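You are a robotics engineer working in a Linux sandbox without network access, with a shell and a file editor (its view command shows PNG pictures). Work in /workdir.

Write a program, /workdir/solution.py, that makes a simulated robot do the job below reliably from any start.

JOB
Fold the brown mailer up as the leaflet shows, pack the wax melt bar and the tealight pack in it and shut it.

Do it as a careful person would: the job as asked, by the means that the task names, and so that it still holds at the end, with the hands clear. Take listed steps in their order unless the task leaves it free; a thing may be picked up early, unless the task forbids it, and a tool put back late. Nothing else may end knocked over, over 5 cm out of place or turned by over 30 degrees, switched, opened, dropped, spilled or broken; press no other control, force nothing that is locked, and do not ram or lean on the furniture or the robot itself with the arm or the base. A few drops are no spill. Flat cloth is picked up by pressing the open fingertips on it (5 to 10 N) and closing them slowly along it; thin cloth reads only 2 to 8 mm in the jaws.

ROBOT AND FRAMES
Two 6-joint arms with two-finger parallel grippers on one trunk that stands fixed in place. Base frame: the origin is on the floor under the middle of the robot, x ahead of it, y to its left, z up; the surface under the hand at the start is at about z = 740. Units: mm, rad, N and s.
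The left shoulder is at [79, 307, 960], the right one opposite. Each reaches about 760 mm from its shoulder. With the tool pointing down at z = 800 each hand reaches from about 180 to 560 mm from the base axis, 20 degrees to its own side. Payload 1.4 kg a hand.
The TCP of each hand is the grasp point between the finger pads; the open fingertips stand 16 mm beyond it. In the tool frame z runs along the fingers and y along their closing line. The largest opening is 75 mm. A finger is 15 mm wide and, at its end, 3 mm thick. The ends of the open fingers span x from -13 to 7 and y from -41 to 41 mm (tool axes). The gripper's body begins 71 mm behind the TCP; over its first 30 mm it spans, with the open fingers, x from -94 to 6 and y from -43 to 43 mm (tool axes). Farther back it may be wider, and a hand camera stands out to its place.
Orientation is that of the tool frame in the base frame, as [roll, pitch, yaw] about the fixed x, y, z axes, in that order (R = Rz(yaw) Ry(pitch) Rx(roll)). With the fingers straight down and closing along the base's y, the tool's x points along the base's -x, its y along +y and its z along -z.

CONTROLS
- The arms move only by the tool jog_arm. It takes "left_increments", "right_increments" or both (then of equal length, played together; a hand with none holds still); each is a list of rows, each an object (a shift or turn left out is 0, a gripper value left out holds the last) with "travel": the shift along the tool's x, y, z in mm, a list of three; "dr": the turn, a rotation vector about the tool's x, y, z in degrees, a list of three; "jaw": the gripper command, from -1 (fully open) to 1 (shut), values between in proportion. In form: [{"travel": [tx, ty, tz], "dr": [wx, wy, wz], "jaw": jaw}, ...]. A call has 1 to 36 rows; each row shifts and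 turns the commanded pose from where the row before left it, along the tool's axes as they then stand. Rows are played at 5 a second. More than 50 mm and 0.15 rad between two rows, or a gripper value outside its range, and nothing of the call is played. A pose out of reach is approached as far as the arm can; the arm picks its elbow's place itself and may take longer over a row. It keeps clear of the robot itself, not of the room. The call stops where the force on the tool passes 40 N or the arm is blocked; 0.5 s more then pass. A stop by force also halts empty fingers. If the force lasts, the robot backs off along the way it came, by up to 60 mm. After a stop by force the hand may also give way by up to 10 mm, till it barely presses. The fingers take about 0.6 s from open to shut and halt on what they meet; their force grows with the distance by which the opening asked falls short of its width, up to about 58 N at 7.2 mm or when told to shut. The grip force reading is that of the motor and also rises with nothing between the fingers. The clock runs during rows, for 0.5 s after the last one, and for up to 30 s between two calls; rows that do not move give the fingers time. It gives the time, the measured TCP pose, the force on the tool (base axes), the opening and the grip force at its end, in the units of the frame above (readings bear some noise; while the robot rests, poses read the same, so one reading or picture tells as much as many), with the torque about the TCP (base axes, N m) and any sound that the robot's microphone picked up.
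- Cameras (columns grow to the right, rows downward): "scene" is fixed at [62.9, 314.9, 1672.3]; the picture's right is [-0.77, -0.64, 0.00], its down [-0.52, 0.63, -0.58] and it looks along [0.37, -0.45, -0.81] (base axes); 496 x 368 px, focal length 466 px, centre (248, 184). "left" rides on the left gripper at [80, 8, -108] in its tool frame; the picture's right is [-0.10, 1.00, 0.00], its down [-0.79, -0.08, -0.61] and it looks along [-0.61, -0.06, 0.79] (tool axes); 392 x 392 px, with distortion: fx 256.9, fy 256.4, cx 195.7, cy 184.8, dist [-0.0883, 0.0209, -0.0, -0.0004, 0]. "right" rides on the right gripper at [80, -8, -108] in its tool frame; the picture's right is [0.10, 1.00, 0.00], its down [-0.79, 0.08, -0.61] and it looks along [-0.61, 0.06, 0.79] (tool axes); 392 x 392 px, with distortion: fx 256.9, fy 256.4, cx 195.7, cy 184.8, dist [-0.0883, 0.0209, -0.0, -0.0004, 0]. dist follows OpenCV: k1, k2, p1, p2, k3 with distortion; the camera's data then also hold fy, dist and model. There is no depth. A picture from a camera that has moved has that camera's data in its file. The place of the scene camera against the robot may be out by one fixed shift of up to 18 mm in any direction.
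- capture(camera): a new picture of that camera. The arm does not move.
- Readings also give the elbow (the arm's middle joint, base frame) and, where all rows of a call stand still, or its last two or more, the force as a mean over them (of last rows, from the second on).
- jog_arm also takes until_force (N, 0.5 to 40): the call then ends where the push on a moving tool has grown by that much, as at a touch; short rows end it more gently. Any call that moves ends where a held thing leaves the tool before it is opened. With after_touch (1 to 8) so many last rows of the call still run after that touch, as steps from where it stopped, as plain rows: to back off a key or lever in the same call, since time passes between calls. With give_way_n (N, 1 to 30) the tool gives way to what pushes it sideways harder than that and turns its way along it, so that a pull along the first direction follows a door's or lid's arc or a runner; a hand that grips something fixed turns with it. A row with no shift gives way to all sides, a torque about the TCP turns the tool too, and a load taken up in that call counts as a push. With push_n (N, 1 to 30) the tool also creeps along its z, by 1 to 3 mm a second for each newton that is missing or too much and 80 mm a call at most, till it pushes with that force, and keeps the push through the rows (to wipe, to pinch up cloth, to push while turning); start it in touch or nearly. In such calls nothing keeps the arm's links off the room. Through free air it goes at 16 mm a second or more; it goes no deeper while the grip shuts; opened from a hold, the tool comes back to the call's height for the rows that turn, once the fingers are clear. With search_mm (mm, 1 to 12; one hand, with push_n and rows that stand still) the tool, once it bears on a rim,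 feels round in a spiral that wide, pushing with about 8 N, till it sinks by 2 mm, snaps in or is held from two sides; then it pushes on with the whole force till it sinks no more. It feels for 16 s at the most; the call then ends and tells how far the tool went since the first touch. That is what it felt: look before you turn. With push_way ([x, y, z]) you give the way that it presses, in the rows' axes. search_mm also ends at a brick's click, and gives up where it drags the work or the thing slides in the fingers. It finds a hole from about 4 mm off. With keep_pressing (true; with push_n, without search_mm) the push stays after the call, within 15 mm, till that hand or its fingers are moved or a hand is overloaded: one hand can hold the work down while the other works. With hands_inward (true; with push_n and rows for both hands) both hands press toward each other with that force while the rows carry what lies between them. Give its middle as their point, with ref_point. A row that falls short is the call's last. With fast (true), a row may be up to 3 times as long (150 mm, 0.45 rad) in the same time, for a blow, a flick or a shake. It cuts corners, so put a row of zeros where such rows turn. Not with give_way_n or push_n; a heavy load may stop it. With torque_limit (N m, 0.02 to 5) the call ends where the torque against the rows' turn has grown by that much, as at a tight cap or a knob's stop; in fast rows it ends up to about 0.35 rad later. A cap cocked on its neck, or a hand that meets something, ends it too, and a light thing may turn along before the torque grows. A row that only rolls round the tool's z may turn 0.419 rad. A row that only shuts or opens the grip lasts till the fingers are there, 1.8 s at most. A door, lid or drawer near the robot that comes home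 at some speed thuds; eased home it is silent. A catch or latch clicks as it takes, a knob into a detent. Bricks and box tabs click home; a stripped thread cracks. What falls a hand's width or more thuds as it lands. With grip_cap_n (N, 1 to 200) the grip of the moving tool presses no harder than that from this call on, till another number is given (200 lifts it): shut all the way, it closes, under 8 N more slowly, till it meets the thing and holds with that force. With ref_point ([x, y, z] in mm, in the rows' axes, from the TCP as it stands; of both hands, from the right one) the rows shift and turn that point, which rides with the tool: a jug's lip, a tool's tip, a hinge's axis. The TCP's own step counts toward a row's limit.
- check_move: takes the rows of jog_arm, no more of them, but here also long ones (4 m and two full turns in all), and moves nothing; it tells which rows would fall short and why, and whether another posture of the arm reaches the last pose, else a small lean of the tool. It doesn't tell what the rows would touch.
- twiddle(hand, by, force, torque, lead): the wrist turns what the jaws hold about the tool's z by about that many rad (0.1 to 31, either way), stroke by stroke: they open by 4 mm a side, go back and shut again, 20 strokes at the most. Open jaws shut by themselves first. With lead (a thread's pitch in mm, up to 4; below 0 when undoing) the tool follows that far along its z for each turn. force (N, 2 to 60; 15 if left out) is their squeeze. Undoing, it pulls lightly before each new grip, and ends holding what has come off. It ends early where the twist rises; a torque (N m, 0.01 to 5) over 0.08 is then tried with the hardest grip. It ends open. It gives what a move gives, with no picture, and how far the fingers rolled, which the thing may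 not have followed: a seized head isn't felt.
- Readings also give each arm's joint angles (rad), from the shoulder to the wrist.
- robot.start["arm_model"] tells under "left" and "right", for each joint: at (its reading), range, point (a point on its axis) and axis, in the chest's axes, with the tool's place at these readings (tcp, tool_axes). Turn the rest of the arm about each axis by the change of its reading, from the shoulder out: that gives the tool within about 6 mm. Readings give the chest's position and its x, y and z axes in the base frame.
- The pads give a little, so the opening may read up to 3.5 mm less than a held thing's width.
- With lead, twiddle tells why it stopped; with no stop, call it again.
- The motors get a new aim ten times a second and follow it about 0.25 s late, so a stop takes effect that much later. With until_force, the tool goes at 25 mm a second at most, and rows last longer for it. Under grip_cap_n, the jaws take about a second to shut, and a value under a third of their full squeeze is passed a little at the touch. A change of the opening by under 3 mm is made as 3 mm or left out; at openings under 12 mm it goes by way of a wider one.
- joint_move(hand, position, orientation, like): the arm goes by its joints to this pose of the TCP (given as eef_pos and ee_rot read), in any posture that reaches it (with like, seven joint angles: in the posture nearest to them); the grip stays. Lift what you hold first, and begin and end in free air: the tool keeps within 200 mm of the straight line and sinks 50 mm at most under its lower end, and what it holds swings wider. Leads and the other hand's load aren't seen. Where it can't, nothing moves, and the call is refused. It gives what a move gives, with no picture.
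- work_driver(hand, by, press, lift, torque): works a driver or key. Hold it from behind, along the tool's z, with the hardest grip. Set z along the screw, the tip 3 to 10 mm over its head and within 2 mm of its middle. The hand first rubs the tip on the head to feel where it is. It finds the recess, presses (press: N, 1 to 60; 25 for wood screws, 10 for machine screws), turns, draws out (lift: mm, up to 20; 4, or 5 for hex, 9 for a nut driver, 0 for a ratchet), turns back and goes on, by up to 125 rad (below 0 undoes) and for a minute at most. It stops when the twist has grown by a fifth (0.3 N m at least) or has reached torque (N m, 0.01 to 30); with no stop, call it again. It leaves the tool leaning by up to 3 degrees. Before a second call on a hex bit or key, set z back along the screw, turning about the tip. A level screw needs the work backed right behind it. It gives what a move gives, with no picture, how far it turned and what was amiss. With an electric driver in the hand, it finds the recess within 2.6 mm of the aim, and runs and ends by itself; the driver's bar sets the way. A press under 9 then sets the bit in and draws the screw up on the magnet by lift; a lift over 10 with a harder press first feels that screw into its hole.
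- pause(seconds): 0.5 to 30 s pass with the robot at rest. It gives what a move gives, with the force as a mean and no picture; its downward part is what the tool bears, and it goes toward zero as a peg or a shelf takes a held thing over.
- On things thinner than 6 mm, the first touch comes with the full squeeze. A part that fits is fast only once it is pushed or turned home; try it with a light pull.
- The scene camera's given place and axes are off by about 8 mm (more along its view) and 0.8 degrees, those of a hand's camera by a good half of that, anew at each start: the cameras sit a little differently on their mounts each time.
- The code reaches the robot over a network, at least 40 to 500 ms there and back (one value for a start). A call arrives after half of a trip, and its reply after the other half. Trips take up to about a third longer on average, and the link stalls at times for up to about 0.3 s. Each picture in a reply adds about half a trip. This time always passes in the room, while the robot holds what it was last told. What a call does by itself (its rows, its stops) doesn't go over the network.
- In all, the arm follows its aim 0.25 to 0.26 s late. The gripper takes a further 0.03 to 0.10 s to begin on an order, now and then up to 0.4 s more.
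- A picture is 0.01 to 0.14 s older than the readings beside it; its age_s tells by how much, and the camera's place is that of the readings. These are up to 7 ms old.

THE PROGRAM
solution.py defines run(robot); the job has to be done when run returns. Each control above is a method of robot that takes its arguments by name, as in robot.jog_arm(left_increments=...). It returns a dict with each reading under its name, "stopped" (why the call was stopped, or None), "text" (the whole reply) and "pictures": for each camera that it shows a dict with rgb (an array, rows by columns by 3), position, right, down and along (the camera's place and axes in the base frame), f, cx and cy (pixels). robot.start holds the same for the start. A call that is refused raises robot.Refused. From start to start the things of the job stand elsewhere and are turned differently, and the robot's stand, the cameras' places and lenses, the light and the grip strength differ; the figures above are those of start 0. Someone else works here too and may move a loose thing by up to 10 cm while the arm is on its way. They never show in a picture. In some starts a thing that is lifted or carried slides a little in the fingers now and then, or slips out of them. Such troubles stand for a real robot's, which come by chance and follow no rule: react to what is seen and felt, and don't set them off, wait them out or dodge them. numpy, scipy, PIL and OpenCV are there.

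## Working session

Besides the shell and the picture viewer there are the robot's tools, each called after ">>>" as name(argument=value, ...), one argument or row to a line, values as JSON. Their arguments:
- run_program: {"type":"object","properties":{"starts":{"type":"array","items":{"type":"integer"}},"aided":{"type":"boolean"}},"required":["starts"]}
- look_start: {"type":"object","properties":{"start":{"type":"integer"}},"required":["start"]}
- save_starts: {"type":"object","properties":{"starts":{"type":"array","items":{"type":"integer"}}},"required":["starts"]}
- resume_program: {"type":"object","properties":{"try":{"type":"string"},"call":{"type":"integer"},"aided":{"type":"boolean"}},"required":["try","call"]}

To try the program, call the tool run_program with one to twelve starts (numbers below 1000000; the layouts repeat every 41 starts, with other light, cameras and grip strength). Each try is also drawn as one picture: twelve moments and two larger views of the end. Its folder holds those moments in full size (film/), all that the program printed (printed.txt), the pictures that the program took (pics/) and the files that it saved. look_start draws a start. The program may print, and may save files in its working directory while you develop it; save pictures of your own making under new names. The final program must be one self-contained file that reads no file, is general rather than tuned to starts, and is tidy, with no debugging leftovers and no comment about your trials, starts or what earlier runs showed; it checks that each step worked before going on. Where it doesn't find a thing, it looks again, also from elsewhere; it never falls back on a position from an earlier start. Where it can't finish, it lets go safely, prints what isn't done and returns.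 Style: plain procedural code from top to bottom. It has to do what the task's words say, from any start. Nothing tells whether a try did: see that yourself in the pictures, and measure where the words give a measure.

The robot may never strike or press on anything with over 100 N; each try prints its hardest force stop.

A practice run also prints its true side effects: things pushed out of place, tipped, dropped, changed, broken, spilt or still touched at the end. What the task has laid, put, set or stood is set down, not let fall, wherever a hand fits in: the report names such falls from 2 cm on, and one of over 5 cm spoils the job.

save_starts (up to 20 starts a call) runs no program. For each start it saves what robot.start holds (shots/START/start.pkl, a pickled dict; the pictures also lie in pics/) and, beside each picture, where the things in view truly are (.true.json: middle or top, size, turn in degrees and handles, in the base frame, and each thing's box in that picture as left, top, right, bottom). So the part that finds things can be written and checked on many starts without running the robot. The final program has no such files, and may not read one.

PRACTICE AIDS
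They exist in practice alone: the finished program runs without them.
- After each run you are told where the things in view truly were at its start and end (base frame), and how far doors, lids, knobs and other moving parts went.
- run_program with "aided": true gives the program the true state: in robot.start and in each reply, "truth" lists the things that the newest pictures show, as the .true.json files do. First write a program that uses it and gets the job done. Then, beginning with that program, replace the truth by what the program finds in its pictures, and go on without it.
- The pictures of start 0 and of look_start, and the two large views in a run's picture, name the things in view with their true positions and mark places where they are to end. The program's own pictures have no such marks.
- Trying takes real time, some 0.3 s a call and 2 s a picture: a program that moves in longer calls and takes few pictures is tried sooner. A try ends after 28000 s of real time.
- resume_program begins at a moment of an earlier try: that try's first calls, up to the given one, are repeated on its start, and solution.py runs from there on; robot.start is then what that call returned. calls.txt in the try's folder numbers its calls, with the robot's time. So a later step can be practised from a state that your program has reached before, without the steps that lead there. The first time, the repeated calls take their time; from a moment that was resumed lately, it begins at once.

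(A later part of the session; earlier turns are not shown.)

```bash
cd /workdir; python3 - <<'E'
import pickle, json, numpy as np
names=set()
for i in range(40):
    s=pickle.load(open(f'shots/{i}/start.pkl','rb'))
    T={}
    for c in ['scene','right','left']:
        for t in json.load(open(f'shots/{i}/pics/000_{c}.true.json'))['things']: T[t['name']]=t
    names|=set(T)
    f=lambda n:(T[n]['centre'],T[n]['yaw'],T[n]['size']) if n in T else None
    print(i,f('brown mailer'),f('wax melt bar'),f('tealight pack'),np.round(s['pictures']['scene']['position']),s['pictures']['scene']['f'],s['pictures']['scene']['rgb'].shape, s['pictures']['left']['rgb'].shape,s['pictures']['left']['f'], s['chest position'])
print(names)
E
```

```text
0 ([413.0, -96.0, 741.0], -75.0, [176.0, 103.0, 3.0]) ([420.0, 176.0, 749.0], -83.0, [100.0, 42.0, 18.0]) ([465.0, -420.0, 749.0], -99.0, [120.0, 42.0, 19.0]) [  63.  315. 1672.] 466.4 (368, 496, 3) (392, 392, 3) 256.9 [-0.1, -0.1, 959.9]
1 ([310.0, -194.0, 741.0], -85.0, [176.0, 103.0, 3.0]) ([412.0, 173.0, 749.0], -110.0, [100.0, 42.0, 18.0]) ([425.0, -410.0, 749.0], -106.0, [120.0, 42.0, 19.0]) [ 407.  520. 1573.] 502.8 (368, 496, 3) (392, 392, 3) 256.9 [0.1, -0.1, 960.1]
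2 ([287.0, -116.0, 741.0], -115.0, [176.0, 103.0, 3.0]) ([368.0, 229.0, 749.0], -93.0, [100.0, 42.0, 18.0]) ([355.0, -368.0, 749.0], -83.0, [120.0, 42.0, 19.0]) [   62. -1019.  1542.] 505.5 (368, 496, 3) (392, 392, 3) 256.9 [0.1, 0.1, 960.1]
3 ([396.0, -69.0, 741.0], -105.0, [176.0, 103.0, 3.0]) ([384.0, 268.0, 749.0], -115.0, [100.0, 42.0, 18.0]) ([397.0, -419.0, 749.0], -85.0, [120.0, 42.0, 19.0]) [ -34.  864. 1580.] 505.5 (368, 496, 3) (392, 392, 3) 256.9 [-0.0, 0.2, 960.1]
4 ([423.0, -18.0, 741.0], -112.0, [176.0, 103.0, 3.0]) ([430.0, 238.0, 749.0], -112.0, [100.0, 42.0, 18.0]) ([419.0, -413.0, 749.0], -92.0, [120.0, 42.0, 19.0]) [ 430.  663. 1420.] 395.6 (368, 496, 3) (392, 392, 3) 256.9 [-0.1, -0.2, 960.1]
5 ([478.0, 6.0, 741.0], -63.0, [176.0, 103.0, 3.0]) ([496.0, 259.0, 749.0], -80.0, [100.0, 42.0, 18.0]) ([471.0, -382.0, 749.0], -72.0, [120.0, 42.0, 19.0]) [ 321. -616. 1625.] 385.5 (368, 496, 3) (392, 392, 3) 256.9 [0.0, 0.2, 960.1]
6 ([393.0, -81.0, 741.0], -98.0, [176.0, 103.0, 3.0]) ([472.0, 248.0, 749.0], -64.0, [100.0, 42.0, 18.0]) ([449.0, -391.0, 749.0], -88.0, [120.0, 42.0, 19.0]) [-447. -686. 2210.] 505.5 (368, 496, 3) (392, 392, 3) 256.9 [-0.1, -0.3, 960.1]
7 ([336.0, -43.0, 741.0], -77.0, [176.0, 103.0, 3.0]) ([386.0, 268.0, 749.0], -85.0, [100.0, 42.0, 18.0]) ([418.0, -358.0, 749.0], -127.0, [120.0, 42.0, 19.0]) [ 421.  617. 1550.] 391.4 (368, 496, 3) (392, 392, 3) 256.9 [-0.0, -0.1, 959.9]
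8 ([450.0, 124.0, 741.0], -66.0, [176.0, 103.0, 3.0]) ([454.0, 403.0, 749.0], -87.0, [100.0, 42.0, 18.0]) ([427.0, -265.0, 749.0], -88.0, [120.0, 42.0, 19.0]) [ 424. -578. 1576.] 368.4 (368, 496, 3) (392, 392, 3) 256.9 [0.0, -0.0, 960.0]
9 ([360.0, -29.0, 741.0], -89.0, [176.0, 103.0, 3.0]) ([401.0, 260.0, 749.0], -82.0, [100.0, 42.0, 18.0]) ([421.0, -362.0, 749.0], -75.0, [120.0, 42.0, 19.0]) [ -57.  669. 1746.] 505.5 (368, 496, 3) (392, 392, 3) 256.9 [-0.3, 0.1, 959.9]
10 ([452.0, 112.0, 741.0], -62.0, [176.0, 103.0, 3.0]) ([474.0, 361.0, 749.0], -99.0, [100.0, 42.0, 18.0]) ([438.0, -280.0, 749.0], -98.0, [120.0, 42.0, 19.0]) [ 184.  550. 1655.] 439.2 (368, 496, 3) (392, 392, 3) 256.9 [0.1, -0.1, 960.0]
11 ([313.0, -119.0, 741.0], -126.0, [176.0, 103.0, 3.0]) ([361.0, 231.0, 749.0], -115.0, [100.0, 42.0, 18.0]) ([377.0, -415.0, 749.0], -91.0, [120.0, 42.0, 19.0]) [ 274.  561. 1446.] 433.9 (368, 496, 3) (392, 392, 3) 256.9 [0.1, 0.1, 960.1]
12 ([361.0, -154.0, 741.0], -60.0, [176.0, 103.0, 3.0]) ([349.0, 264.0, 749.0], -127.0, [100.0, 42.0, 18.0]) ([375.0, -413.0, 749.0], -87.0, [120.0, 42.0, 19.0]) [ -177. -1012.  1490.] 505.5 (368, 496, 3) (392, 392, 3) 256.9 [-0.2, -0.0, 960.0]
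13 ([363.0, -36.0, 741.0], -131.0, [176.0, 103.0, 3.0]) ([414.0, 246.0, 749.0], -91.0, [100.0, 42.0, 18.0]) ([379.0, -358.0, 749.0], -68.0, [120.0, 42.0, 19.0]) [ 259.  595. 1388.] 460.9 (368, 496, 3) (392, 392, 3) 256.9 [0.1, -0.2, 960.1]
14 ([471.0, 59.0, 741.0], -114.0, [176.0, 103.0, 3.0]) ([489.0, 319.0, 749.0], -102.0, [100.0, 42.0, 18.0]) ([502.0, -295.0, 749.0], -74.0, [120.0, 42.0, 19.0]) [ 234.  662. 1409.] 465.1 (368, 496, 3) (392, 392, 3) 256.9 [-0.1, 0.2, 960.0]
15 ([329.0, 17.0, 741.0], -92.0, [176.0, 103.0, 3.0]) ([365.0, 366.0, 749.0], -104.0, [100.0, 42.0, 18.0]) ([350.0, -312.0, 749.0], -74.0, [120.0, 42.0, 19.0]) [ 315. -758. 1363.] 442.3 (368, 496, 3) (392, 392, 3) 256.9 [0.2, 0.0, 960.0]
16 ([447.0, -92.0, 741.0], -76.0, [176.0, 103.0, 3.0]) ([430.0, 258.0, 749.0], -83.0, [100.0, 42.0, 18.0]) ([428.0, -404.0, 749.0], -77.0, [120.0, 42.0, 19.0]) [  186. -1044.  1631.] 505.5 (368, 496, 3) (392, 392, 3) 256.9 [0.1, -0.0, 959.9]
17 ([422.0, 88.0, 741.0], -120.0, [176.0, 103.0, 3.0]) ([400.0, 350.0, 749.0], -104.0, [100.0, 42.0, 18.0]) ([404.0, -252.0, 749.0], -65.0, [120.0, 42.0, 19.0]) [ 118. -912. 1573.] 505.5 (368, 496, 3) (392, 392, 3) 256.9 [-0.0, 0.0, 960.0]
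18 ([410.0, -32.0, 741.0], -120.0, [176.0, 103.0, 3.0]) ([465.0, 289.0, 749.0], -111.0, [100.0, 42.0, 18.0]) ([462.0, -363.0, 749.0], -89.0, [120.0, 42.0, 19.0]) [ 474. -815. 1335.] 401.2 (368, 496, 3) (392, 392, 3) 256.9 [0.1, -0.0, 959.9]
19 ([368.0, 9.0, 741.0], -53.0, [176.0, 103.0, 3.0]) ([342.0, 278.0, 749.0], -94.0, [100.0, 42.0, 18.0]) ([371.0, -387.0, 749.0], -97.0, [120.0, 42.0, 19.0]) [  24.  602. 1358.] 468.1 (368, 496, 3) (392, 392, 3) 256.9 [-0.2, 0.0, 960.0]
20 ([351.0, -59.0, 741.0], -84.0, [176.0, 103.0, 3.0]) ([424.0, 264.0, 749.0], -85.0, [100.0, 42.0, 18.0]) ([427.0, -384.0, 749.0], -90.0, [120.0, 42.0, 19.0]) [  82.  570. 1419.] 494.0 (368, 496, 3) (392, 392, 3) 256.9 [-0.1, 0.1, 959.9]
21 ([488.0, -109.0, 741.0], -102.0, [176.0, 103.0, 3.0]) ([520.0, 213.0, 749.0], -100.0, [100.0, 42.0, 18.0]) ([483.0, -423.0, 749.0], -128.0, [120.0, 42.0, 19.0]) [ 223. -654. 1616.] 330.4 (368, 496, 3) (392, 392, 3) 256.9 [-0.2, 0.1, 960.0]
22 ([454.0, -30.0, 741.0], -113.0, [176.0, 103.0, 3.0]) ([447.0, 361.0, 749.0], -112.0, [100.0, 42.0, 18.0]) ([441.0, -310.0, 749.0], -71.0, [120.0, 42.0, 19.0]) [ 448. -588. 1597.] 396.7 (368, 496, 3) (392, 392, 3) 256.9 [-0.2, 0.2, 960.1]
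23 ([364.0, -71.0, 741.0], -54.0, [176.0, 103.0, 3.0]) ([387.0, 266.0, 749.0], -103.0, [100.0, 42.0, 18.0]) ([423.0, -386.0, 749.0], -104.0, [120.0, 42.0, 19.0]) [  87. -624. 1541.] 456.6 (368, 496, 3) (392, 392, 3) 256.9 [-0.1, 0.0, 960.1]
24 ([402.0, 56.0, 741.0], -108.0, [176.0, 103.0, 3.0]) ([466.0, 329.0, 749.0], -111.0, [100.0, 42.0, 18.0]) ([423.0, -340.0, 749.0], -82.0, [120.0, 42.0, 19.0]) [ 386.  576. 1656.] 374.0 (368, 496, 3) (392, 392, 3) 256.9 [0.0, -0.0, 959.9]
25 ([309.0, -109.0, 741.0], -101.0, [176.0, 103.0, 3.0]) ([330.0, 231.0, 749.0], -105.0, [100.0, 42.0, 18.0]) ([375.0, -389.0, 749.0], -112.0, [120.0, 42.0, 19.0]) [  329. -1023.  1722.] 505.5 (368, 496, 3) (392, 392, 3) 256.9 [-0.3, 0.0, 959.9]
26 ([397.0, -144.0, 741.0], -41.0, [176.0, 103.0, 3.0]) ([391.0, 209.0, 749.0], -96.0, [100.0, 42.0, 18.0]) ([392.0, -364.0, 749.0], -92.0, [120.0, 42.0, 19.0]) [ 112.  825. 1682.] 505.5 (368, 496, 3) (392, 392, 3) 256.9 [0.2, 0.1, 959.9]
27 ([507.0, 88.0, 741.0], 149.0, [176.0, 103.0, 3.0]) ([525.0, 331.0, 749.0], -79.0, [100.0, 42.0, 18.0]) ([480.0, -256.0, 749.0], -101.0, [120.0, 42.0, 19.0]) [ 103.  412. 1705.] 483.7 (368, 496, 3) (392, 392, 3) 256.9 [0.1, -0.0, 960.2]
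28 ([516.0, -117.0, 741.0], 34.0, [176.0, 103.0, 3.0]) ([498.0, 240.0, 749.0], -90.0, [100.0, 42.0, 18.0]) ([498.0, -380.0, 749.0], -90.0, [120.0, 42.0, 19.0]) [ 322. -693. 1607.] 414.1 (368, 496, 3) (392, 392, 3) 256.9 [-0.1, -0.0, 960.0]
29 ([351.0, -42.0, 741.0], -87.0, [176.0, 103.0, 3.0]) ([404.0, 312.0, 749.0], -67.0, [100.0, 42.0, 18.0]) ([380.0, -339.0, 749.0], -90.0, [120.0, 42.0, 19.0]) [ 267. -936. 1742.] 505.5 (368, 496, 3) (392, 392, 3) 256.9 [-0.0, -0.1, 959.9]
30 ([433.0, 34.0, 741.0], -96.0, [176.0, 103.0, 3.0]) ([464.0, 330.0, 749.0], -69.0, [100.0, 42.0, 18.0]) ([476.0, -328.0, 749.0], -64.0, [120.0, 42.0, 19.0]) [ 272. -574. 1599.] 476.1 (368, 496, 3) (392, 392, 3) 256.9 [0.1, -0.0, 960.0]
31 ([368.0, -88.0, 741.0], -89.0, [176.0, 103.0, 3.0]) ([387.0, 236.0, 749.0], -100.0, [100.0, 42.0, 18.0]) ([407.0, -413.0, 749.0], -103.0, [120.0, 42.0, 19.0]) [ 276. -731. 1576.] 505.5 (368, 496, 3) (392, 392, 3) 256.9 [-0.1, 0.0, 960.1]
32 ([334.0, -18.0, 741.0], -151.0, [176.0, 103.0, 3.0]) ([329.0, 240.0, 749.0], -50.0, [100.0, 42.0, 18.0]) ([338.0, -366.0, 749.0], -66.0, [120.0, 42.0, 19.0]) [  68. -752. 1356.] 465.4 (368, 496, 3) (392, 392, 3) 256.9 [0.1, 0.1, 960.0]
33 ([388.0, 111.0, 741.0], -120.0, [176.0, 103.0, 3.0]) ([407.0, 372.0, 749.0], -93.0, [100.0, 42.0, 18.0]) ([391.0, -307.0, 749.0], -114.0, [120.0, 42.0, 19.0]) [-340. -527. 1814.] 505.5 (368, 496, 3) (392, 392, 3) 256.9 [-0.1, -0.0, 959.9]
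34 ([362.0, -123.0, 741.0], -9.0, [176.0, 103.0, 3.0]) ([370.0, 265.0, 749.0], -115.0, [100.0, 42.0, 18.0]) ([404.0, -362.0, 749.0], -70.0, [120.0, 42.0, 19.0]) [ 309. -714. 1598.] 469.6 (368, 496, 3) (392, 392, 3) 256.9 [-0.1, 0.0, 960.1]
35 ([486.0, 11.0, 741.0], -92.0, [176.0, 103.0, 3.0]) ([470.0, 294.0, 749.0], -107.0, [100.0, 42.0, 18.0]) ([482.0, -339.0, 749.0], -95.0, [120.0, 42.0, 19.0]) [ 361.  662. 1421.] 376.6 (368, 496, 3) (392, 392, 3) 256.9 [-0.1, 0.1, 960.0]
36 ([336.0, -32.0, 741.0], -129.0, [176.0, 103.0, 3.0]) ([372.0, 253.0, 749.0], -95.0, [100.0, 42.0, 18.0]) ([408.0, -414.0, 749.0], -91.0, [120.0, 42.0, 19.0]) [ 319. 1257. 1937.] 505.5 (368, 496, 3) (392, 392, 3) 256.9 [0.1, 0.0, 960.0]
37 ([418.0, 85.0, 741.0], -105.0, [176.0, 103.0, 3.0]) ([419.0, 374.0, 749.0], -96.0, [100.0, 42.0, 18.0]) ([405.0, -258.0, 749.0], -86.0, [120.0, 42.0, 19.0]) [ 165.  970. 1652.] 505.5 (368, 496, 3) (392, 392, 3) 256.9 [-0.1, 0.1, 960.0]
38 ([361.0, -83.0, 741.0], -50.0, [176.0, 103.0, 3.0]) ([351.0, 295.0, 749.0], -118.0, [100.0, 42.0, 18.0]) ([347.0, -339.0, 749.0], -91.0, [120.0, 42.0, 19.0]) [ 236. -712. 1453.] 499.5 (368, 496, 3) (392, 392, 3) 256.9 [0.0, -0.1, 960.1]
39 ([378.0, -16.0, 741.0], -104.0, [176.0, 103.0, 3.0]) ([426.0, 281.0, 749.0], -92.0, [100.0, 42.0, 18.0]) ([371.0, -345.0, 749.0], -121.0, [120.0, 42.0, 19.0]) [ 236.  656. 1407.] 457.1 (368, 496, 3) (392, 392, 3) 256.9 [-0.2, -0.1, 960.1]
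{'heather pane', 'brown mailer right wall top', 'brown mailer right back ear', 'brown mailer', 'brown mailer right lid wing', 'brown mailer left inner wall', 'brown mailer left outer wall', 'brown mailer left lid wing', 'brown mailer left wall top', 'lavender pane', 'brown mailer back wall', 'tealight pack', 'brown mailer tuck flap', 'brown mailer right outer wall', 'wax melt bar', 'brown mailer front wall', 'brown mailer left back ear', 'brown mailer left front ear', 'brown mailer right front ear', 'brown mailer inside', 'brown mailer right inner wall', 'brown mailer lid'}
```

```bash
cd /workdir; python3 - <<'E'
import pickle, json, numpy as np
from collections import defaultdict
D=defaultdict(lambda: defaultdict(list))
for i in range(40):
    T={}
    for c in ['scene','right','left']:
        for t in json.load(open(f'shots/{i}/pics/000_{c}.true.json'))['things']: T[t['name']]=t
    m=T['brown mailer']; a=np.radians(m['yaw']); 
    R=np.array([[np.cos(a),-np.sin(a),0],[np.sin(a),np.cos(a),0],[0,0,1]])
    c=np.array(m['centre'])
    for n,t in T.items():
        if n.startswith('brown mailer '):
            for k in ['centre','pivot','top']:
                if k in t: D[n][k].append(R.T@(np.array(t[k])-c))
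            if 'axis' in t: D[n]['axis'].append(R.T@np.array(t['axis'])); D[n]['so'].append(t['shut_open']); D[n]['now'].append([t['now']])
            if 'handles' in t: D[n]['h'].append(R.T@(np.array(t['handles'][0])-c))
for n in sorted(D):
    print(n, len(D[n].get('centre',[])),{k:np.round(np.mean(v,0),1).tolist() for k,v in D[n].items()})
E
python3 - <<'E'
import pickle, cv2, numpy as np
ims=[]
for i in [27,28,32,34,26,21,14,19,35]:
    s=pickle.load(open(f'/workdir/shots/{i}/start.pkl','rb'))
    ims.append(s['pictures']['scene']['rgb'][:,:,::-1])
m=np.vstack([np.hstack(ims[i*3:i*3+3]) for i in range(3)])
cv2.imwrite('/workdir/v/m.png',m)
E
```

```text
brown mailer back wall 34 {'centre': [0.1, 83.0, 0.0], 'pivot': [-0.1, 51.5, 0.0], 'axis': [1.0, -0.0, 0.0], 'so': [90.0, 0.0], 'now': [0.0]}
brown mailer front wall 35 {'centre': [-0.0, -82.8, 0.0], 'pivot': [-0.1, -51.6, 0.0], 'axis': [-1.0, 0.0, 0.0], 'so': [90.0, 0.0], 'now': [0.0]}
brown mailer inside 0 {'top': [0.1, 3.9, 2.0]}
brown mailer left back ear 28 {'centre': [-107.6, 81.4, 0.0], 'pivot': [-84.9, 83.7, 0.0], 'axis': [-0.0, 1.0, 0.0], 'so': [90.0, 0.0], 'now': [0.0], 'h': [-124.5, 77.7, 0.0]}
brown mailer left front ear 37 {'centre': [-107.4, -81.6, 0.0], 'pivot': [-84.9, -83.9, 0.0], 'axis': [-0.0, 1.0, 0.0], 'so': [90.0, 0.0], 'now': [0.0], 'h': [-124.4, -77.9, 0.0]}
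brown mailer left inner wall 33 {'centre': [-188.7, -0.0, 0.0], 'pivot': [-158.1, -0.1, 0.0], 'axis': [-0.0, 1.0, 0.0], 'so': [90.0, 0.0], 'now': [0.0], 'h': [-212.2, 0.0, 0.0]}
brown mailer left lid wing 15 {'centre': [-100.3, 164.2, 0.0], 'pivot': [-77.2, 162.7, 0.0], 'axis': [0.0, 1.0, 0.0], 'so': [90.0, 0.0], 'now': [0.0], 'h': [-123.2, 174.0, 0.0]}
brown mailer left outer wall 36 {'centre': [-119.9, -0.1, 0.0], 'pivot': [-88.4, -0.2, 0.0], 'axis': [0.0, 1.0, 0.0], 'so': [90.0, 0.0], 'now': [0.0]}
brown mailer left wall top 34 {'centre': [-154.8, -0.1, 0.0], 'pivot': [-151.3, -0.2, 0.0], 'axis': [-0.0, 1.0, 0.0], 'so': [90.0, 0.0], 'now': [0.0]}
brown mailer lid 14 {'centre': [-0.2, 164.3, 0.0], 'pivot': [-0.2, 114.5, 0.0], 'axis': [1.0, -0.0, 0.0], 'so': [90.0, 0.0], 'now': [0.0]}
brown mailer right back ear 30 {'centre': [107.5, 81.4, 0.0], 'pivot': [84.9, 83.7, 0.0], 'axis': [-0.0, -1.0, 0.0], 'so': [90.0, 0.0], 'now': [0.0], 'h': [124.5, 77.8, 0.0]}
brown mailer right front ear 31 {'centre': [107.6, -81.7, 0.0], 'pivot': [84.9, -83.9, 0.0], 'axis': [-0.0, -1.0, 0.0], 'so': [90.0, 0.0], 'now': [0.0], 'h': [124.4, -77.8, 0.0]}
brown mailer right inner wall 29 {'centre': [188.8, -0.3, 0.0], 'pivot': [158.2, -0.3, 0.0], 'axis': [-0.0, -1.0, 0.0], 'so': [90.0, 0.0], 'now': [0.0], 'h': [212.3, -0.2, 0.0]}
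brown mailer right lid wing 15 {'centre': [100.1, 164.3, 0.0], 'pivot': [77.1, 162.8, 0.0], 'axis': [-0.0, -1.0, 0.0], 'so': [90.0, 0.0], 'now': [0.0], 'h': [123.1, 174.2, 0.0]}
brown mailer right outer wall 35 {'centre': [120.1, -0.1, 0.0], 'pivot': [88.2, -0.1, 0.0], 'axis': [-0.0, -1.0, 0.0], 'so': [90.0, 0.0], 'now': [0.0]}
brown mailer right wall top 30 {'centre': [154.8, -0.1, 0.0], 'pivot': [151.4, -0.1, 0.0], 'axis': [-0.0, -1.0, 0.0], 'so': [90.0, 0.0], 'now': [0.0]}
brown mailer tuck flap 6 {'centre': [0.0, 242.3, 0.0], 'pivot': [0.1, 214.1, 0.0], 'axis': [1.0, -0.0, 0.0], 'so': [90.0, 0.0], 'now': [0.0], 'h': [0.1, 262.3, 0.0]}
```

View /workdir/v/m.png

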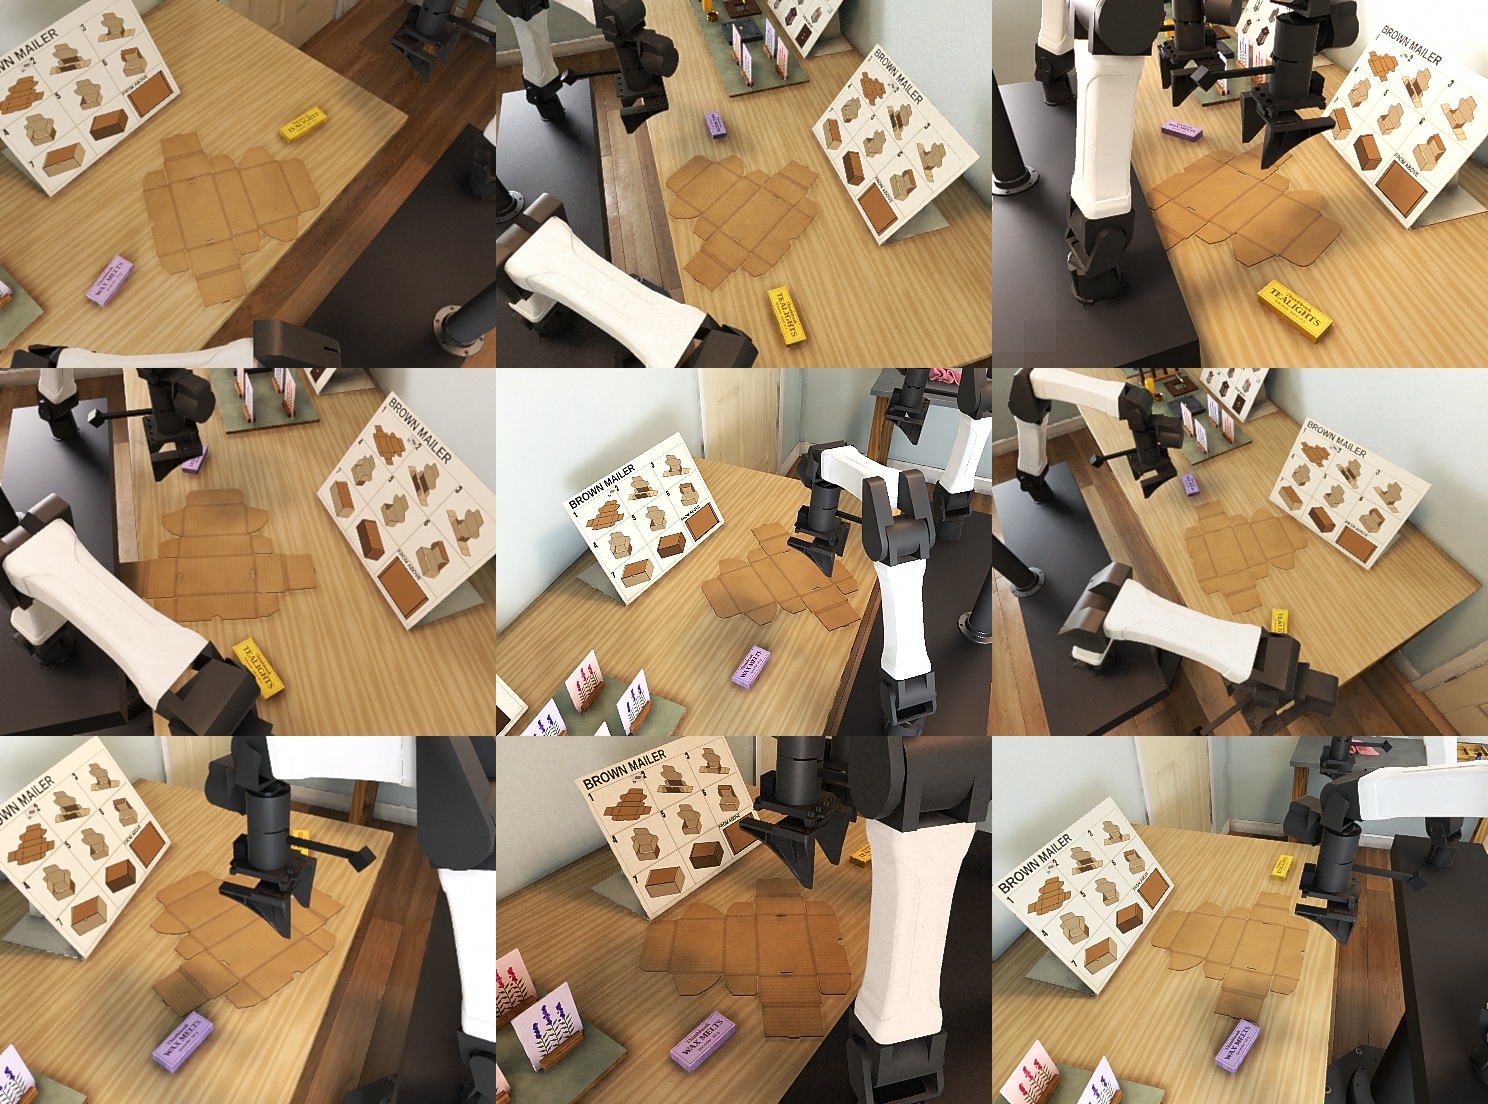

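```bash
mkdir -p /workdir/dev; cd /workdir/dev; cat > kin.py <<'E'
import numpy as np, pickle
from scipy.spatial.transform import Rotation as Rot
S=pickle.load(open('/workdir/shots/0/start.pkl','rb'))
AM=S['arm_model']; CH=np.array([0,0,960.])
IDX=[0,1,3,4,5,6]
def rv(v):
    v=np.asarray(v,float); t=np.linalg.norm(v)
    if t<1e-12: return np.eye(3)
    k=v/t; K=np.array([[0,-k[2],k[1]],[k[2],0,-k[0]],[-k[1],k[0],0]])
    return np.eye(3)+np.sin(t)*K+(1-np.cos(t))*K@K
def fk(side,q,full=False):
    m=AM[side]; R=np.eye(3); t=np.zeros(3); pts=[];axs=[]
    for k,i in enumerate(IDX):
        a=np.array(m['axis'][i]);a=a/np.linalg.norm(a); p=np.array(m['point'][i])
        pts.append(R@p+t+CH); axs.append(R@a)
        Q=rv(a*(q[k]-m['at'][i]))
        t=R@(p-Q@p)+t; R=R@Q
    P=R@np.array(m['tcp'])+t+CH; RR=R@np.array(m['tool_axes']).T
    return (P,RR,np.array(pts),np.array(axs)) if full else (P,RR)
LO=np.array([AM['left']['range'][i][0] for i in IDX]);HI=np.array([AM['left']['range'][i][1] for i in IDX])
def ik(side,p,R,q0=None,it=60):
    q=np.array([AM[side]['at'][i] for i in IDX]) if q0 is None else np.array(q0,float)
    for _ in range(it):
        P,RR,pts,axs=fk(side,q,True)
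        e=np.r_[p-P,200*Rot.from_matrix(R@RR.T).as_rotvec()]
        if np.linalg.norm(e)<0.05: break
        J=np.vstack([np.cross(axs,P-pts).T,200*axs.T])
        dq=np.linalg.solve(J.T@J+50*np.eye(6),J.T@e)
        dq*=min(1,0.4/np.abs(dq).max())
        q=np.clip(q+dq,LO,HI)
    return q,np.linalg.norm(e)
if __name__=='__main__':
    for side in ['left','right']:
        P,R,pts,axs=fk(side,[0,0,np.pi/2,np.pi/2,np.pi/2,0],True)
        print(P,R.round(3),pts.round(1),axs.round(3),sep='\n')
E
python3 kin.py
cat > lib0.py <<'E'
import numpy as np, pickle, time
from scipy.spatial.transform import Rotation as Rot
np.set_printoptions(precision=1,suppress=True,linewidth=200)
def rpy(r): return Rot.from_euler('xyz',r).as_matrix()
DOWN=np.diag([-1.,1,-1])
def Rz(d): return Rot.from_euler('z',d,degrees=True).as_matrix()
def Ry(d): return Rot.from_euler('y',d,degrees=True).as_matrix()
def Rx(d): return Rot.from_euler('x',d,degrees=True).as_matrix()
class G: pass
g=G()
def init(robot):
    g.robot=robot; g.r=robot.start; g.cmd={}
    for s in ('left','right'): g.cmd[s]=meas(s)
def meas(s): return np.array(g.r[s+'_eef_pos'],float),rpy(g.r[s+'_ee_rot'])
def rows_to(s,p,R,n,jaw=None):
    p0,R0=g.cmd[s]; w=Rot.from_matrix(R0.T@R).as_rotvec()/n; out=[]; Rk=R0
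    for k in range(n):
        row={'travel':(Rk.T@(p-p0)/n).tolist(),'dr':np.degrees(w).tolist()}
        if jaw is not None: row['jaw']=jaw
        out.append(row); Rk=Rk@Rot.from_rotvec(w).as_matrix()
    g.cmd[s]=(np.array(p,float),R)
    return out
def go(step=30,still=0,kw={},**t):
    n=1
    for s,v in t.items():
        p0,R0=g.cmd[s]
        n=max(n,int(np.ceil(np.linalg.norm(np.array(v[0])-p0)/step)),int(np.ceil(np.linalg.norm(Rot.from_matrix(R0.T@v[1]).as_rotvec())/0.13)))
    a={s+'_increments':rows_to(s,np.array(v[0],float),v[1],n,v[2] if len(v)>2 else None)+[{}]*still for s,v in t.items()}
    g.r=g.robot.jog_arm(**a,**kw)
    for s in t: show(s)
    return g.r
def show(s):
    p,R=meas(s); c,Rc=g.cmd[s]
    print(f"t={g.r['time_s']:.1f}",s,'cmd',c,'err',p-c,'rot',np.degrees(Rot.from_matrix(R@Rc.T).as_rotvec()),'F',g.r[s+'_force'],'op',g.r[s+'_opening'],g.r['stopped'] or '')
E
cat > e1.py <<'E'
def run(robot):
    init(robot)
    r=go(right=([400,-200,950],Rz(10)@Ry(-25)@DOWN),left=([300,250,980],Rz(-30)@DOWN))
    print(r['text']); print(r.keys(), r['pictures'].keys())
    r=robot.capture(camera='right'); print(r['text']); print(r.keys())
    go(right=([520,-200,950],Rz(10)@Ry(-45)@DOWN))
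    robot.capture(camera='right')
    go(right=([520,-200,950],Rz(10)@Ry(-45)@DOWN))
    go(right=([540,-220,880],Rz(10)@Ry(-45)@DOWN))
    robot.capture(camera='right')
    go(right=([400,-100,950],Rz(20)@Ry(15)@DOWN))
    robot.capture(camera='right')
    go(right=([400,-100,870],Rz(20)@Ry(15)@DOWN))
    robot.capture(camera='right')
    go(right=([400,-100,870],Rz(20)@Ry(15)@DOWN,1),still=4)
    robot.capture(camera='right')
    robot.capture(camera='scene')
    print(robot.check_move(right_increments=[{'travel':[-400,0,0]}]))
E
cat lib0.py e1.py > ../solution.py
```

```text
[ 280.95634183  300.07530722 1043.69282592]
[[-1.  0.  0.]
 [ 0.  1.  0.]
 [-0.  0. -1.]]
[[  60.   300.   919.1]
 [  80.   300.   960. ]
 [  80.   300.  1224. ]
 [ 325.   300.  1284. ]
 [ 364.5  299.9 1210. ]
 [ 324.9  300.  1174.7]]
[[ 0.  0. -1.]
 [-0.  1.  0.]
 [-0.  1.  0.]
 [-0.  1.  0.]
 [ 1.  0.  0.]
 [-0. -0.  1.]]
[ 280.91805852 -299.91884539 1043.72862659]
[[-1. -0. -0.]
 [-0.  1.  0.]
 [ 0.  0. -1.]]
[[  60.  -300.   919.1]
 [  80.  -300.   960. ]
 [  80.  -299.9 1224. ]
 [ 325.  -300.  1284. ]
 [ 364.5 -300.  1210. ]
 [ 325.  -300.  1174.7]]
[[ 0.  0.  1.]
 [-0.  1.  0.]
 [-0.  1.  0.]
 [-0.  1. -0.]
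 [-1. -0.  0.]
 [-0.  0. -1.]]
```

>>> run_program(
  starts=[0],
  aided=true,
)

```text
start 0: the program ran to its end; ended at 15 s after 15 calls; force stops 0; side effects: none; picture: runs/004_start0/film.png
truly, at the start (base frame, mm): brown mailer middle [413.0, -96.0, 741.0], turned -75.0 degrees; wax melt bar middle [420.0, 176.0, 749.0], turned -83.0 degrees; brown mailer inside top [417.0, -95.0, 743.0], turned -75.0 degrees; tealight pack middle [465.0, -420.0, 749.0], turned -99.0 degrees; brown mailer right front ear middle [362.0, -221.0, 741.0], turned to -0.0 degrees (shut 90.0, open 0.0); brown mailer right inner wall middle [462.0, -278.0, 741.0], turned to -0.0 degrees (shut 90.0, open 0.0); brown mailer right wall top middle [454.0, -245.0, 741.0], turned to -0.0 degrees (shut 90.0, open 0.0); brown mailer right outer wall middle [444.0, -212.0, 741.0], turned to -0.0 degrees (shut 90.0, open 0.0); brown mailer right back ear middle [520.0, -178.0, 741.0], turned to 0.0 degrees (shut 90.0, open 0.0); brown mailer front wall middle [333.0, -118.0, 741.0], turned to 0.0 degrees (shut 90.0, open 0.0); brown mailer back wall middle [493.0, -74.0, 741.0], turned to -0.0 degrees (shut 90.0, open 0.0); lavender pane middle [603.0, 370.0, 807.0], turned -90.0 degrees; brown mailer right lid wing middle [598.0, -150.0, 741.0], turned to 0.0 degrees (shut 90.0, open 0.0); heather pane middle [603.0, 495.0, 807.0], turned -90.0 degrees; brown mailer left front ear middle [306.0, -13.0, 741.0], turned to -0.0 degrees (shut 90.0, open 0.0); brown mailer lid middle [572.0, -53.0, 741.0], turned to -0.0 degrees (shut 90.0, open 0.0)
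truly, at the end (base frame, mm): brown mailer middle [413.0, -96.0, 741.0], turned -75.0 degrees; wax melt bar middle [420.0, 176.0, 749.0], turned -83.0 degrees; brown mailer inside top [417.0, -95.0, 743.0], turned -75.0 degrees; tealight pack middle [465.0, -420.0, 749.0], turned -99.0 degrees; brown mailer back wall middle [493.0, -74.0, 741.0], turned to -0.0 degrees (shut 90.0, open 0.0); brown mailer right outer wall middle [444.0, -212.0, 741.0], turned to -0.0 degrees (shut 90.0, open 0.0); brown mailer right back ear middle [520.0, -178.0, 741.0], turned to 0.0 degrees (shut 90.0, open 0.0); brown mailer front wall middle [333.0, -118.0, 741.0], turned to 0.0 degrees (shut 90.0, open 0.0); brown mailer right wall top middle [454.0, -245.0, 741.0], turned to -0.0 degrees (shut 90.0, open 0.0); brown mailer right front ear middle [362.0, -221.0, 741.0], turned to -0.0 degrees (shut 90.0, open 0.0); brown mailer lid middle [572.0, -53.0, 741.0], turned to -0.0 degrees (shut 90.0, open 0.0); brown mailer left back ear middle [464.0, 29.0, 741.0], turned to 0.0 degrees (shut 90.0, open 0.0); brown mailer left outer wall middle [382.0, 20.0, 741.0], turned to -0.0 degrees (shut 90.0, open 0.0); brown mailer right lid wing middle [598.0, -150.0, 741.0], turned to 0.0 degrees (shut 90.0, open 0.0); brown mailer right inner wall middle [462.0, -278.0, 741.0], turned to -0.0 degrees (shut 90.0, open 0.0); brown mailer left front ear middle [306.0, -13.0, 741.0], turned to -0.0 degrees (shut 90.0, open 0.0)
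truly, parts that move: brown mailer right front ear turns from 90 (shut) to 0 (open) degrees: -0 at the start, -0 to -0 on the way, -0 at the end; brown mailer right inner wall turns from 90 (shut) to 0 (open) degrees: -0 at the start, -0 to -0 on the way, -0 at the end; brown mailer right wall top turns from 90 (shut) to 0 (open) degrees: -0 at the start, -0 to -0 on the way, -0 at the end; brown mailer right outer wall turns from 90 (shut) to 0 (open) degrees: -0 at the start, -0 to -0 on the way, -0 at the end; brown mailer right back ear turns from 90 (shut) to 0 (open) degrees: 0 at the start, 0 to 0 on the way, 0 at the end; brown mailer front wall turns from 90 (shut) to 0 (open) degrees: 0 at the start, 0 to 0 on the way, 0 at the end; brown mailer back wall turns from 90 (shut) to 0 (open) degrees: -0 at the start, -0 to -0 on the way, -0 at the end; brown mailer right lid wing turns from 90 (shut) to 0 (open) degrees: 0 at the start, 0 to 0 on the way, 0 at the end
er back wall', 'centre': [493.0, -74.0, 741.0], 'moves': 'turns', 'axis': [0.26, -0.97, 0.0], 'pivot': [463.0, -82.0, 741.0], 'now': -0.0, 'shut_open': [90.0, 0.0]}, {'name': 'brown mailer right outer wall', 'centre': [444.0, -212.0, 741.0], 'moves': 'turns', 'axis': [-0.97, -0.26, 0.0], 'pivot': [436.0, -181.0, 741.0], 'now': -0.0, 'shut_open': [90.0, 0.0]}, {'name': 'brown mailer right back ear', 'centre': [520.0, -178.0, 741.0], 'handles': [[521.0, -196.0, 741.0]], 'moves': 'turns', 'axis': [-0.97, -0.26, 0.0], 'pivot': [516.0, -156.0, 741.0], 'now': 0.0, 'shut_open': [90.0, 0.0]}, {'name': 'brown mailer front wall', 'centre': [333.0, -118.0, 741.0], 'moves': 'turns', 'axis': [-0.26, 0.97, 0.0], 'pivot': [363.0, -109.0, 741.0], 'now': 0.0, 'shut_open': [90.0, 0.0]}, {'name': 'brown mailer right wall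 top', 'centre': [454.0, -245.0, 741.0], 'moves': 'turns', 'axis': [-0.97, -0.26, 0.0], 'pivot': [453.0, -242.0, 741.0], 'now': -0.0, 'shut_open': [90.0, 0.0]}, {'name': 'brown mailer right front ear', 'centre': [362.0, -221.0, 741.0], 'handles': [[371.0, -236.0, 741.0]], 'moves': 'turns', 'axis': [-0.97, -0.26, 0.0], 'pivot': [354.0, -200.0, 741.0], 'now': -0.0, 'shut_open': [90.0, 0.0]}, {'name': 'brown mailer lid', 'centre': [572.0, -53.0, 741.0], 'moves': 'turns', 'axis': [0.26, -0.97, 0.0], 'pivot': [524.0, -66.0, 741.0], 'now': -0.0, 'shut_open': [90.0, 0.0]}, {'name': 'brown mailer left back ear', 'centre': [464.0, 29.0, 741.0], 'handles': [[456.0, 44.0, 741.0]], 'moves': 'turns', 'axis': [0.97, 0.26, 0.0], 'pivot': [472.0, 8.0, 741.0], 'now': 0.0, 'shut_open': [90.0, 0.0]}, {'name': 'brown mailer left outer wall', 'centre': [382.0, 20.0, 741.0], 'moves': 'turns', 'axis': [0.97, 0.26, 0.0], 'pivot': [390.0, -11.0, 741.0], 'now': -0.0, 'shut_open': [90.0, 0.0]}, {'name': 'brown mailer right lid wing', 'centre': [598.0, -150.0, 741.0], 'handles': [[613.0, -169.0, 741.0]], 'moves': 'turns', 'axis': [-0.97, -0.26, 0.0], 'pivot': [590.0, -128.0, 741.0], 'now': 0.0, 'shut_open': [90.0, 0.0]}, {'name': 'brown mailer right inner wall', 'centre': [462.0, -278.0, 741.0], 'handles': [[468.0, -301.0, 741.0]], 'moves': 'turns', 'axis': [-0.97, -0.26, 0.0], 'pivot': [454.0, -249.0, 741.0], 'now': -0.0, 'shut_open': [90.0, 0.0]}, {'name': 'brown mailer left front ear', 'centre': [306.0, -13.0, 741.0], 'handles': [[306.0, 4.0, 741.0]], 'moves': 'turns', 'axis': [0.97, 0.26, 0.0], 'pivot': [310.0, -36.0, 741.0], 'now': -0.0, 'shut_open': [90.0, 0.0]}], 'pictures': {}}
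```

```bash
cd /workdir/runs/004_start0; ls . pics film; cut -c1-600 printed.txt | head -70; cat calls.txt | cut -c1-200
```

```text
.:
calls.txt
film
film.png
pics
printed.txt
solution.py

film:
00_0s.png
01_0s.png
02_5s.png
03_5s.png
04_5s.png
05_11s.png
06_11s.png
07_14s.png
08_14s.png
09_14s.png
10_15s.png
11_15s.png

pics:
000_left.json
000_left.png
000_right.json
000_right.png
000_scene.json
000_scene.png
002_right.json
002_right.png
004_right.json
004_right.png
008_right.json
008_right.png
010_right.json
010_right.png
013_right.json
013_right.png
015_right.json
015_right.png
016_scene.json
016_scene.png
t=1.9 right cmd [ 400. -200.  950.] err [-3.6 -0.3 -4.6] rot [0.1 2.4 1. ] F [5.7, 1.4, 1.5] op 74.9 
t=1.9 left cmd [300. 250. 980.] err [-1.7  0.5 -5.4] rot [-0.1  0.4 -0.4] F [-2.5, 0.5, -3.8] op 74.9 
time_s: 1.9
left_eef_pos: [298.3, 250.5, 974.6]
left_ee_rot: [-3.136, -0.005, 2.611]
left_force: [-2.5, 0.5, -3.8]
left_ft_torque: [0.04, -0.05, -0.03]
left_opening: 74.9
left_finger_force: 0.0
left_joint angles: [0.251, 0.056, 0.0, 1.791, 1.3, 1.567, -0.279]
left_elbow: [94.0, 291.1, 1224.1]
right_eef_pos: [396.4, -200.3, 945.4]
right_ee_rot: [3.132, 0.396, -2.953]
right_force: [5.7, 1.4, 1.5]
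right_ft_torque: [-0.03, 0.06, 0.11]
right_opening: 74.9
right_finger_force: 0.0
right_joint angles: [0.29, 0.112, 0.0, 1.852, 0.782, 1.599, 0.094]
right_elbow: [107.2, -285.9, 1221.9]
left joints allow a turn about the tool's z of: [1.745, -2.443]
right joints allow a turn about the tool's z of: [1.92, -2.269]
chest position: [-0.1, -0.1, 959.9]
chest axes: [[1.0, 0.0, 0.0], [0.0, 1.0, 0.0], [0.0, 0.0, 1.0]]
dict_keys(['stopped', 'text', 'time_s', 'left_eef_pos', 'left_ee_rot', 'left_force', 'left_ft_torque', 'left_opening', 'left_finger_force', 'left_joint angles', 'left_elbow', 'right_eef_pos', 'right_ee_rot', 'right_force', 'right_ft_torque', 'right_opening', 'right_finger_force', 'right_joint angles', 'right_elbow', "left joints allow a turn about the tool's z of", "right joints allow a turn about the tool's z of", 'chest position', 'chest axes', 'truth', 'pictures']) dict_keys([])
taken
dict_keys(['stopped', 'text', 'taken', 'truth', 'pictures'])
t=3.7 right cmd [ 520. -200.  950.] err [-13.4  -0.3  -5. ] rot [-0.   2.3 -0.3] F [-6.4, -0.7, -1.3] op 74.9 
t=5.1 right cmd [ 520. -200.  950.] err [-9.3  0.6 -2.4] rot [ 0.1  1.2 -0.2] F [-7.0, -1.3, -1.5] op 74.9 
t=6.4 right cmd [ 540. -220.  880.] err [-4.4 -1.3  2.9] rot [-0.3  1.  -1.1] F [0.4, 0.3, 2.4] op 74.9 
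t=9.6 right cmd [ 400. -100.  950.] err [ 25.5 -23.5  -8.9] rot [  2.8 -12.3  -1.2] F [-8.1, -3.9, -2.6] op 74.9 
t=11.2 right cmd [ 400. -100.  870.] err [ 39.4 -18.8  -3.4] rot [  2.6 -11.6  -1.3] F [1.1, 0.3, 2.5] op 74.9 
t=13.8 right cmd [ 400. -100.  870.] err [ 40.6 -17.7  -6.3] rot [  2.7 -11.8  -1.4] F [-8.4, -3.7, -0.6] op 0.0 
{'stopped': None, 'text': 'right hand would fall short: row 1 (row 1: joint 4 at its end (1 is at the shoulder); short by 365.0 mm and 0.0 rad; no clear posture reaches the last pose from here)', 'right hand would fall short': 'row 1 (row 1: joint 4 at its end (1 is at the shoulder); short by 365.0 mm and 0.0 rad; no clear posture reaches the last pose from here)', 'truth': [{'name': 'brown mailer', 'centre': [413.0, -96.0, 741.0], 'size': [176.0, 103.0, 3.0], 'yaw': -75.0, 'tilt': 0, 'foot_top_z': [740.0, 743.0]}, {'name': 'wax melt bar', 'centre': [420.0, 176.0, 749.0], 'size': [100.0, 42.0,
1 1.9 s jog_arm
2 2.0 s capture
3 3.7 s jog_arm
4 4.1 s capture
5 5.1 s jog_arm
6 6.4 s jog_arm
7 6.6 s capture
8 9.6 s jog_arm
9 9.8 s capture
10 11.2 s jog_arm
11 11.4 s capture
12 13.8 s jog_arm
13 14.0 s capture
14 14.3 s capture
15 14.7 s check_move
```

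View /workdir/runs/004_start0/film.png

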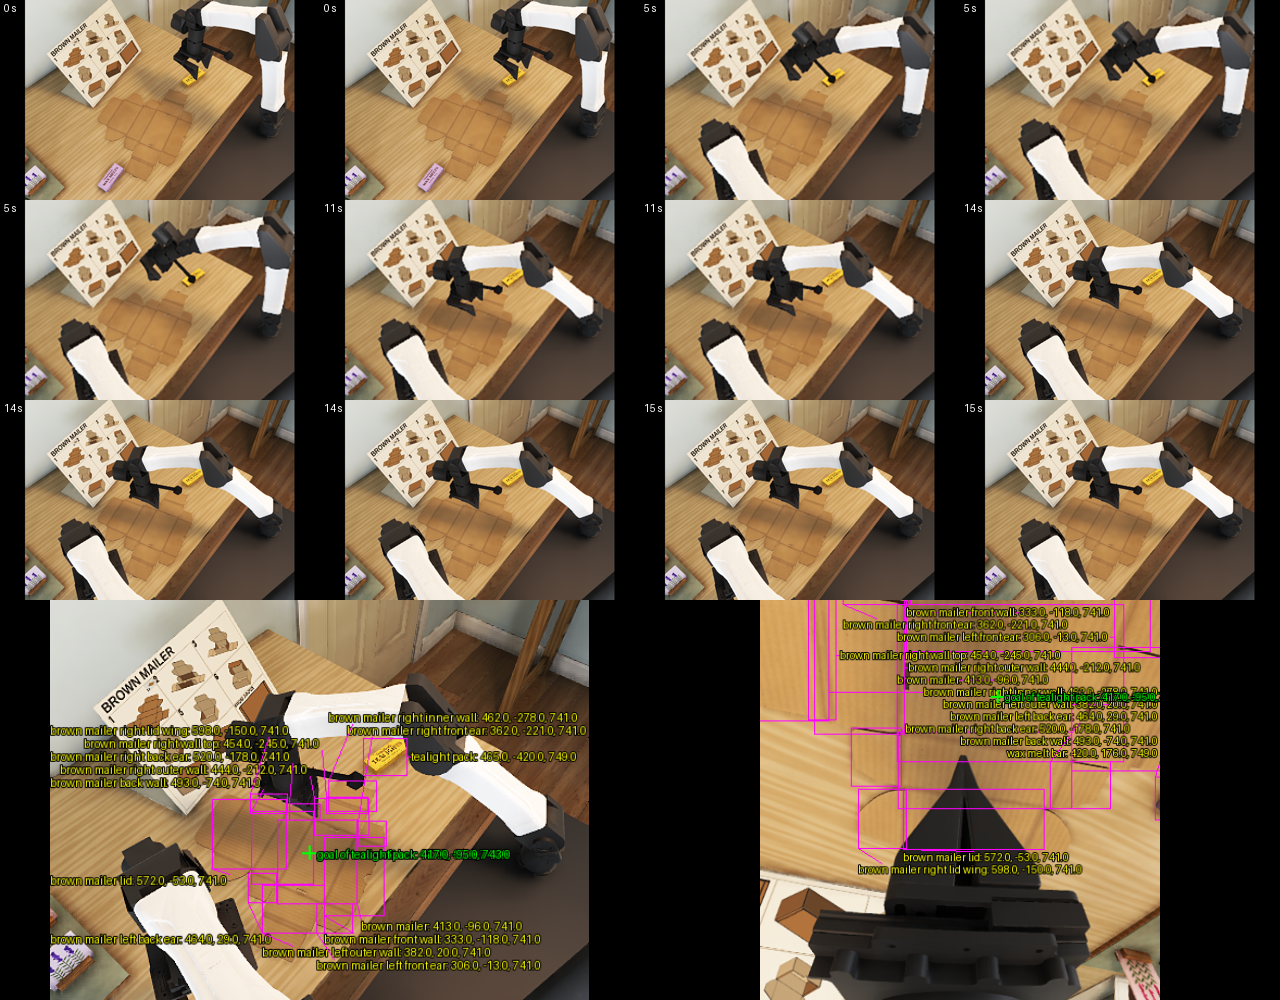

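```bash
cd /workdir/dev; cat > mont.py <<'E'
import sys, cv2, numpy as np, glob, os
# usage: mont.py out cols scale [rot] files...
out=sys.argv[1]; cols=int(sys.argv[2]); sc=float(sys.argv[3]); fs=sys.argv[4:]
rot=False
if fs[0]=='rot': rot=True; fs=fs[1:]
ims=[]
for f in fs:
    im=cv2.imread(f)
    if rot and ('left' in f or 'right' in f): im=im[::-1,::-1].copy()
    im=cv2.resize(im,None,fx=sc,fy=sc,interpolation=cv2.INTER_CUBIC if sc>1 else cv2.INTER_AREA)
    cv2.putText(im,os.path.basename(f)[:-4],(3,13),0,0.45,(0,0,0),3);cv2.putText(im,os.path.basename(f)[:-4],(3,13),0,0.45,(255,255,255),1)
    ims.append(im)
h=max(i.shape[0] for i in ims);w=max(i.shape[1] for i in ims)
rows=(len(ims)+cols-1)//cols
M=np.zeros((h*rows,w*cols,3),np.uint8)
for k,im in enumerate(ims): M[k//cols*h:k//cols*h+im.shape[0],k%cols*w:k%cols*w+im.shape[1]]=im
cv2.imwrite(out,M)
E
P=../runs/004_start0/pics; python3 mont.py ../v/m.png 2 2 rot $P/004_right.png $P/008_right.png $P/010_right.png $P/015_right.png
```

```text
(no output)
```

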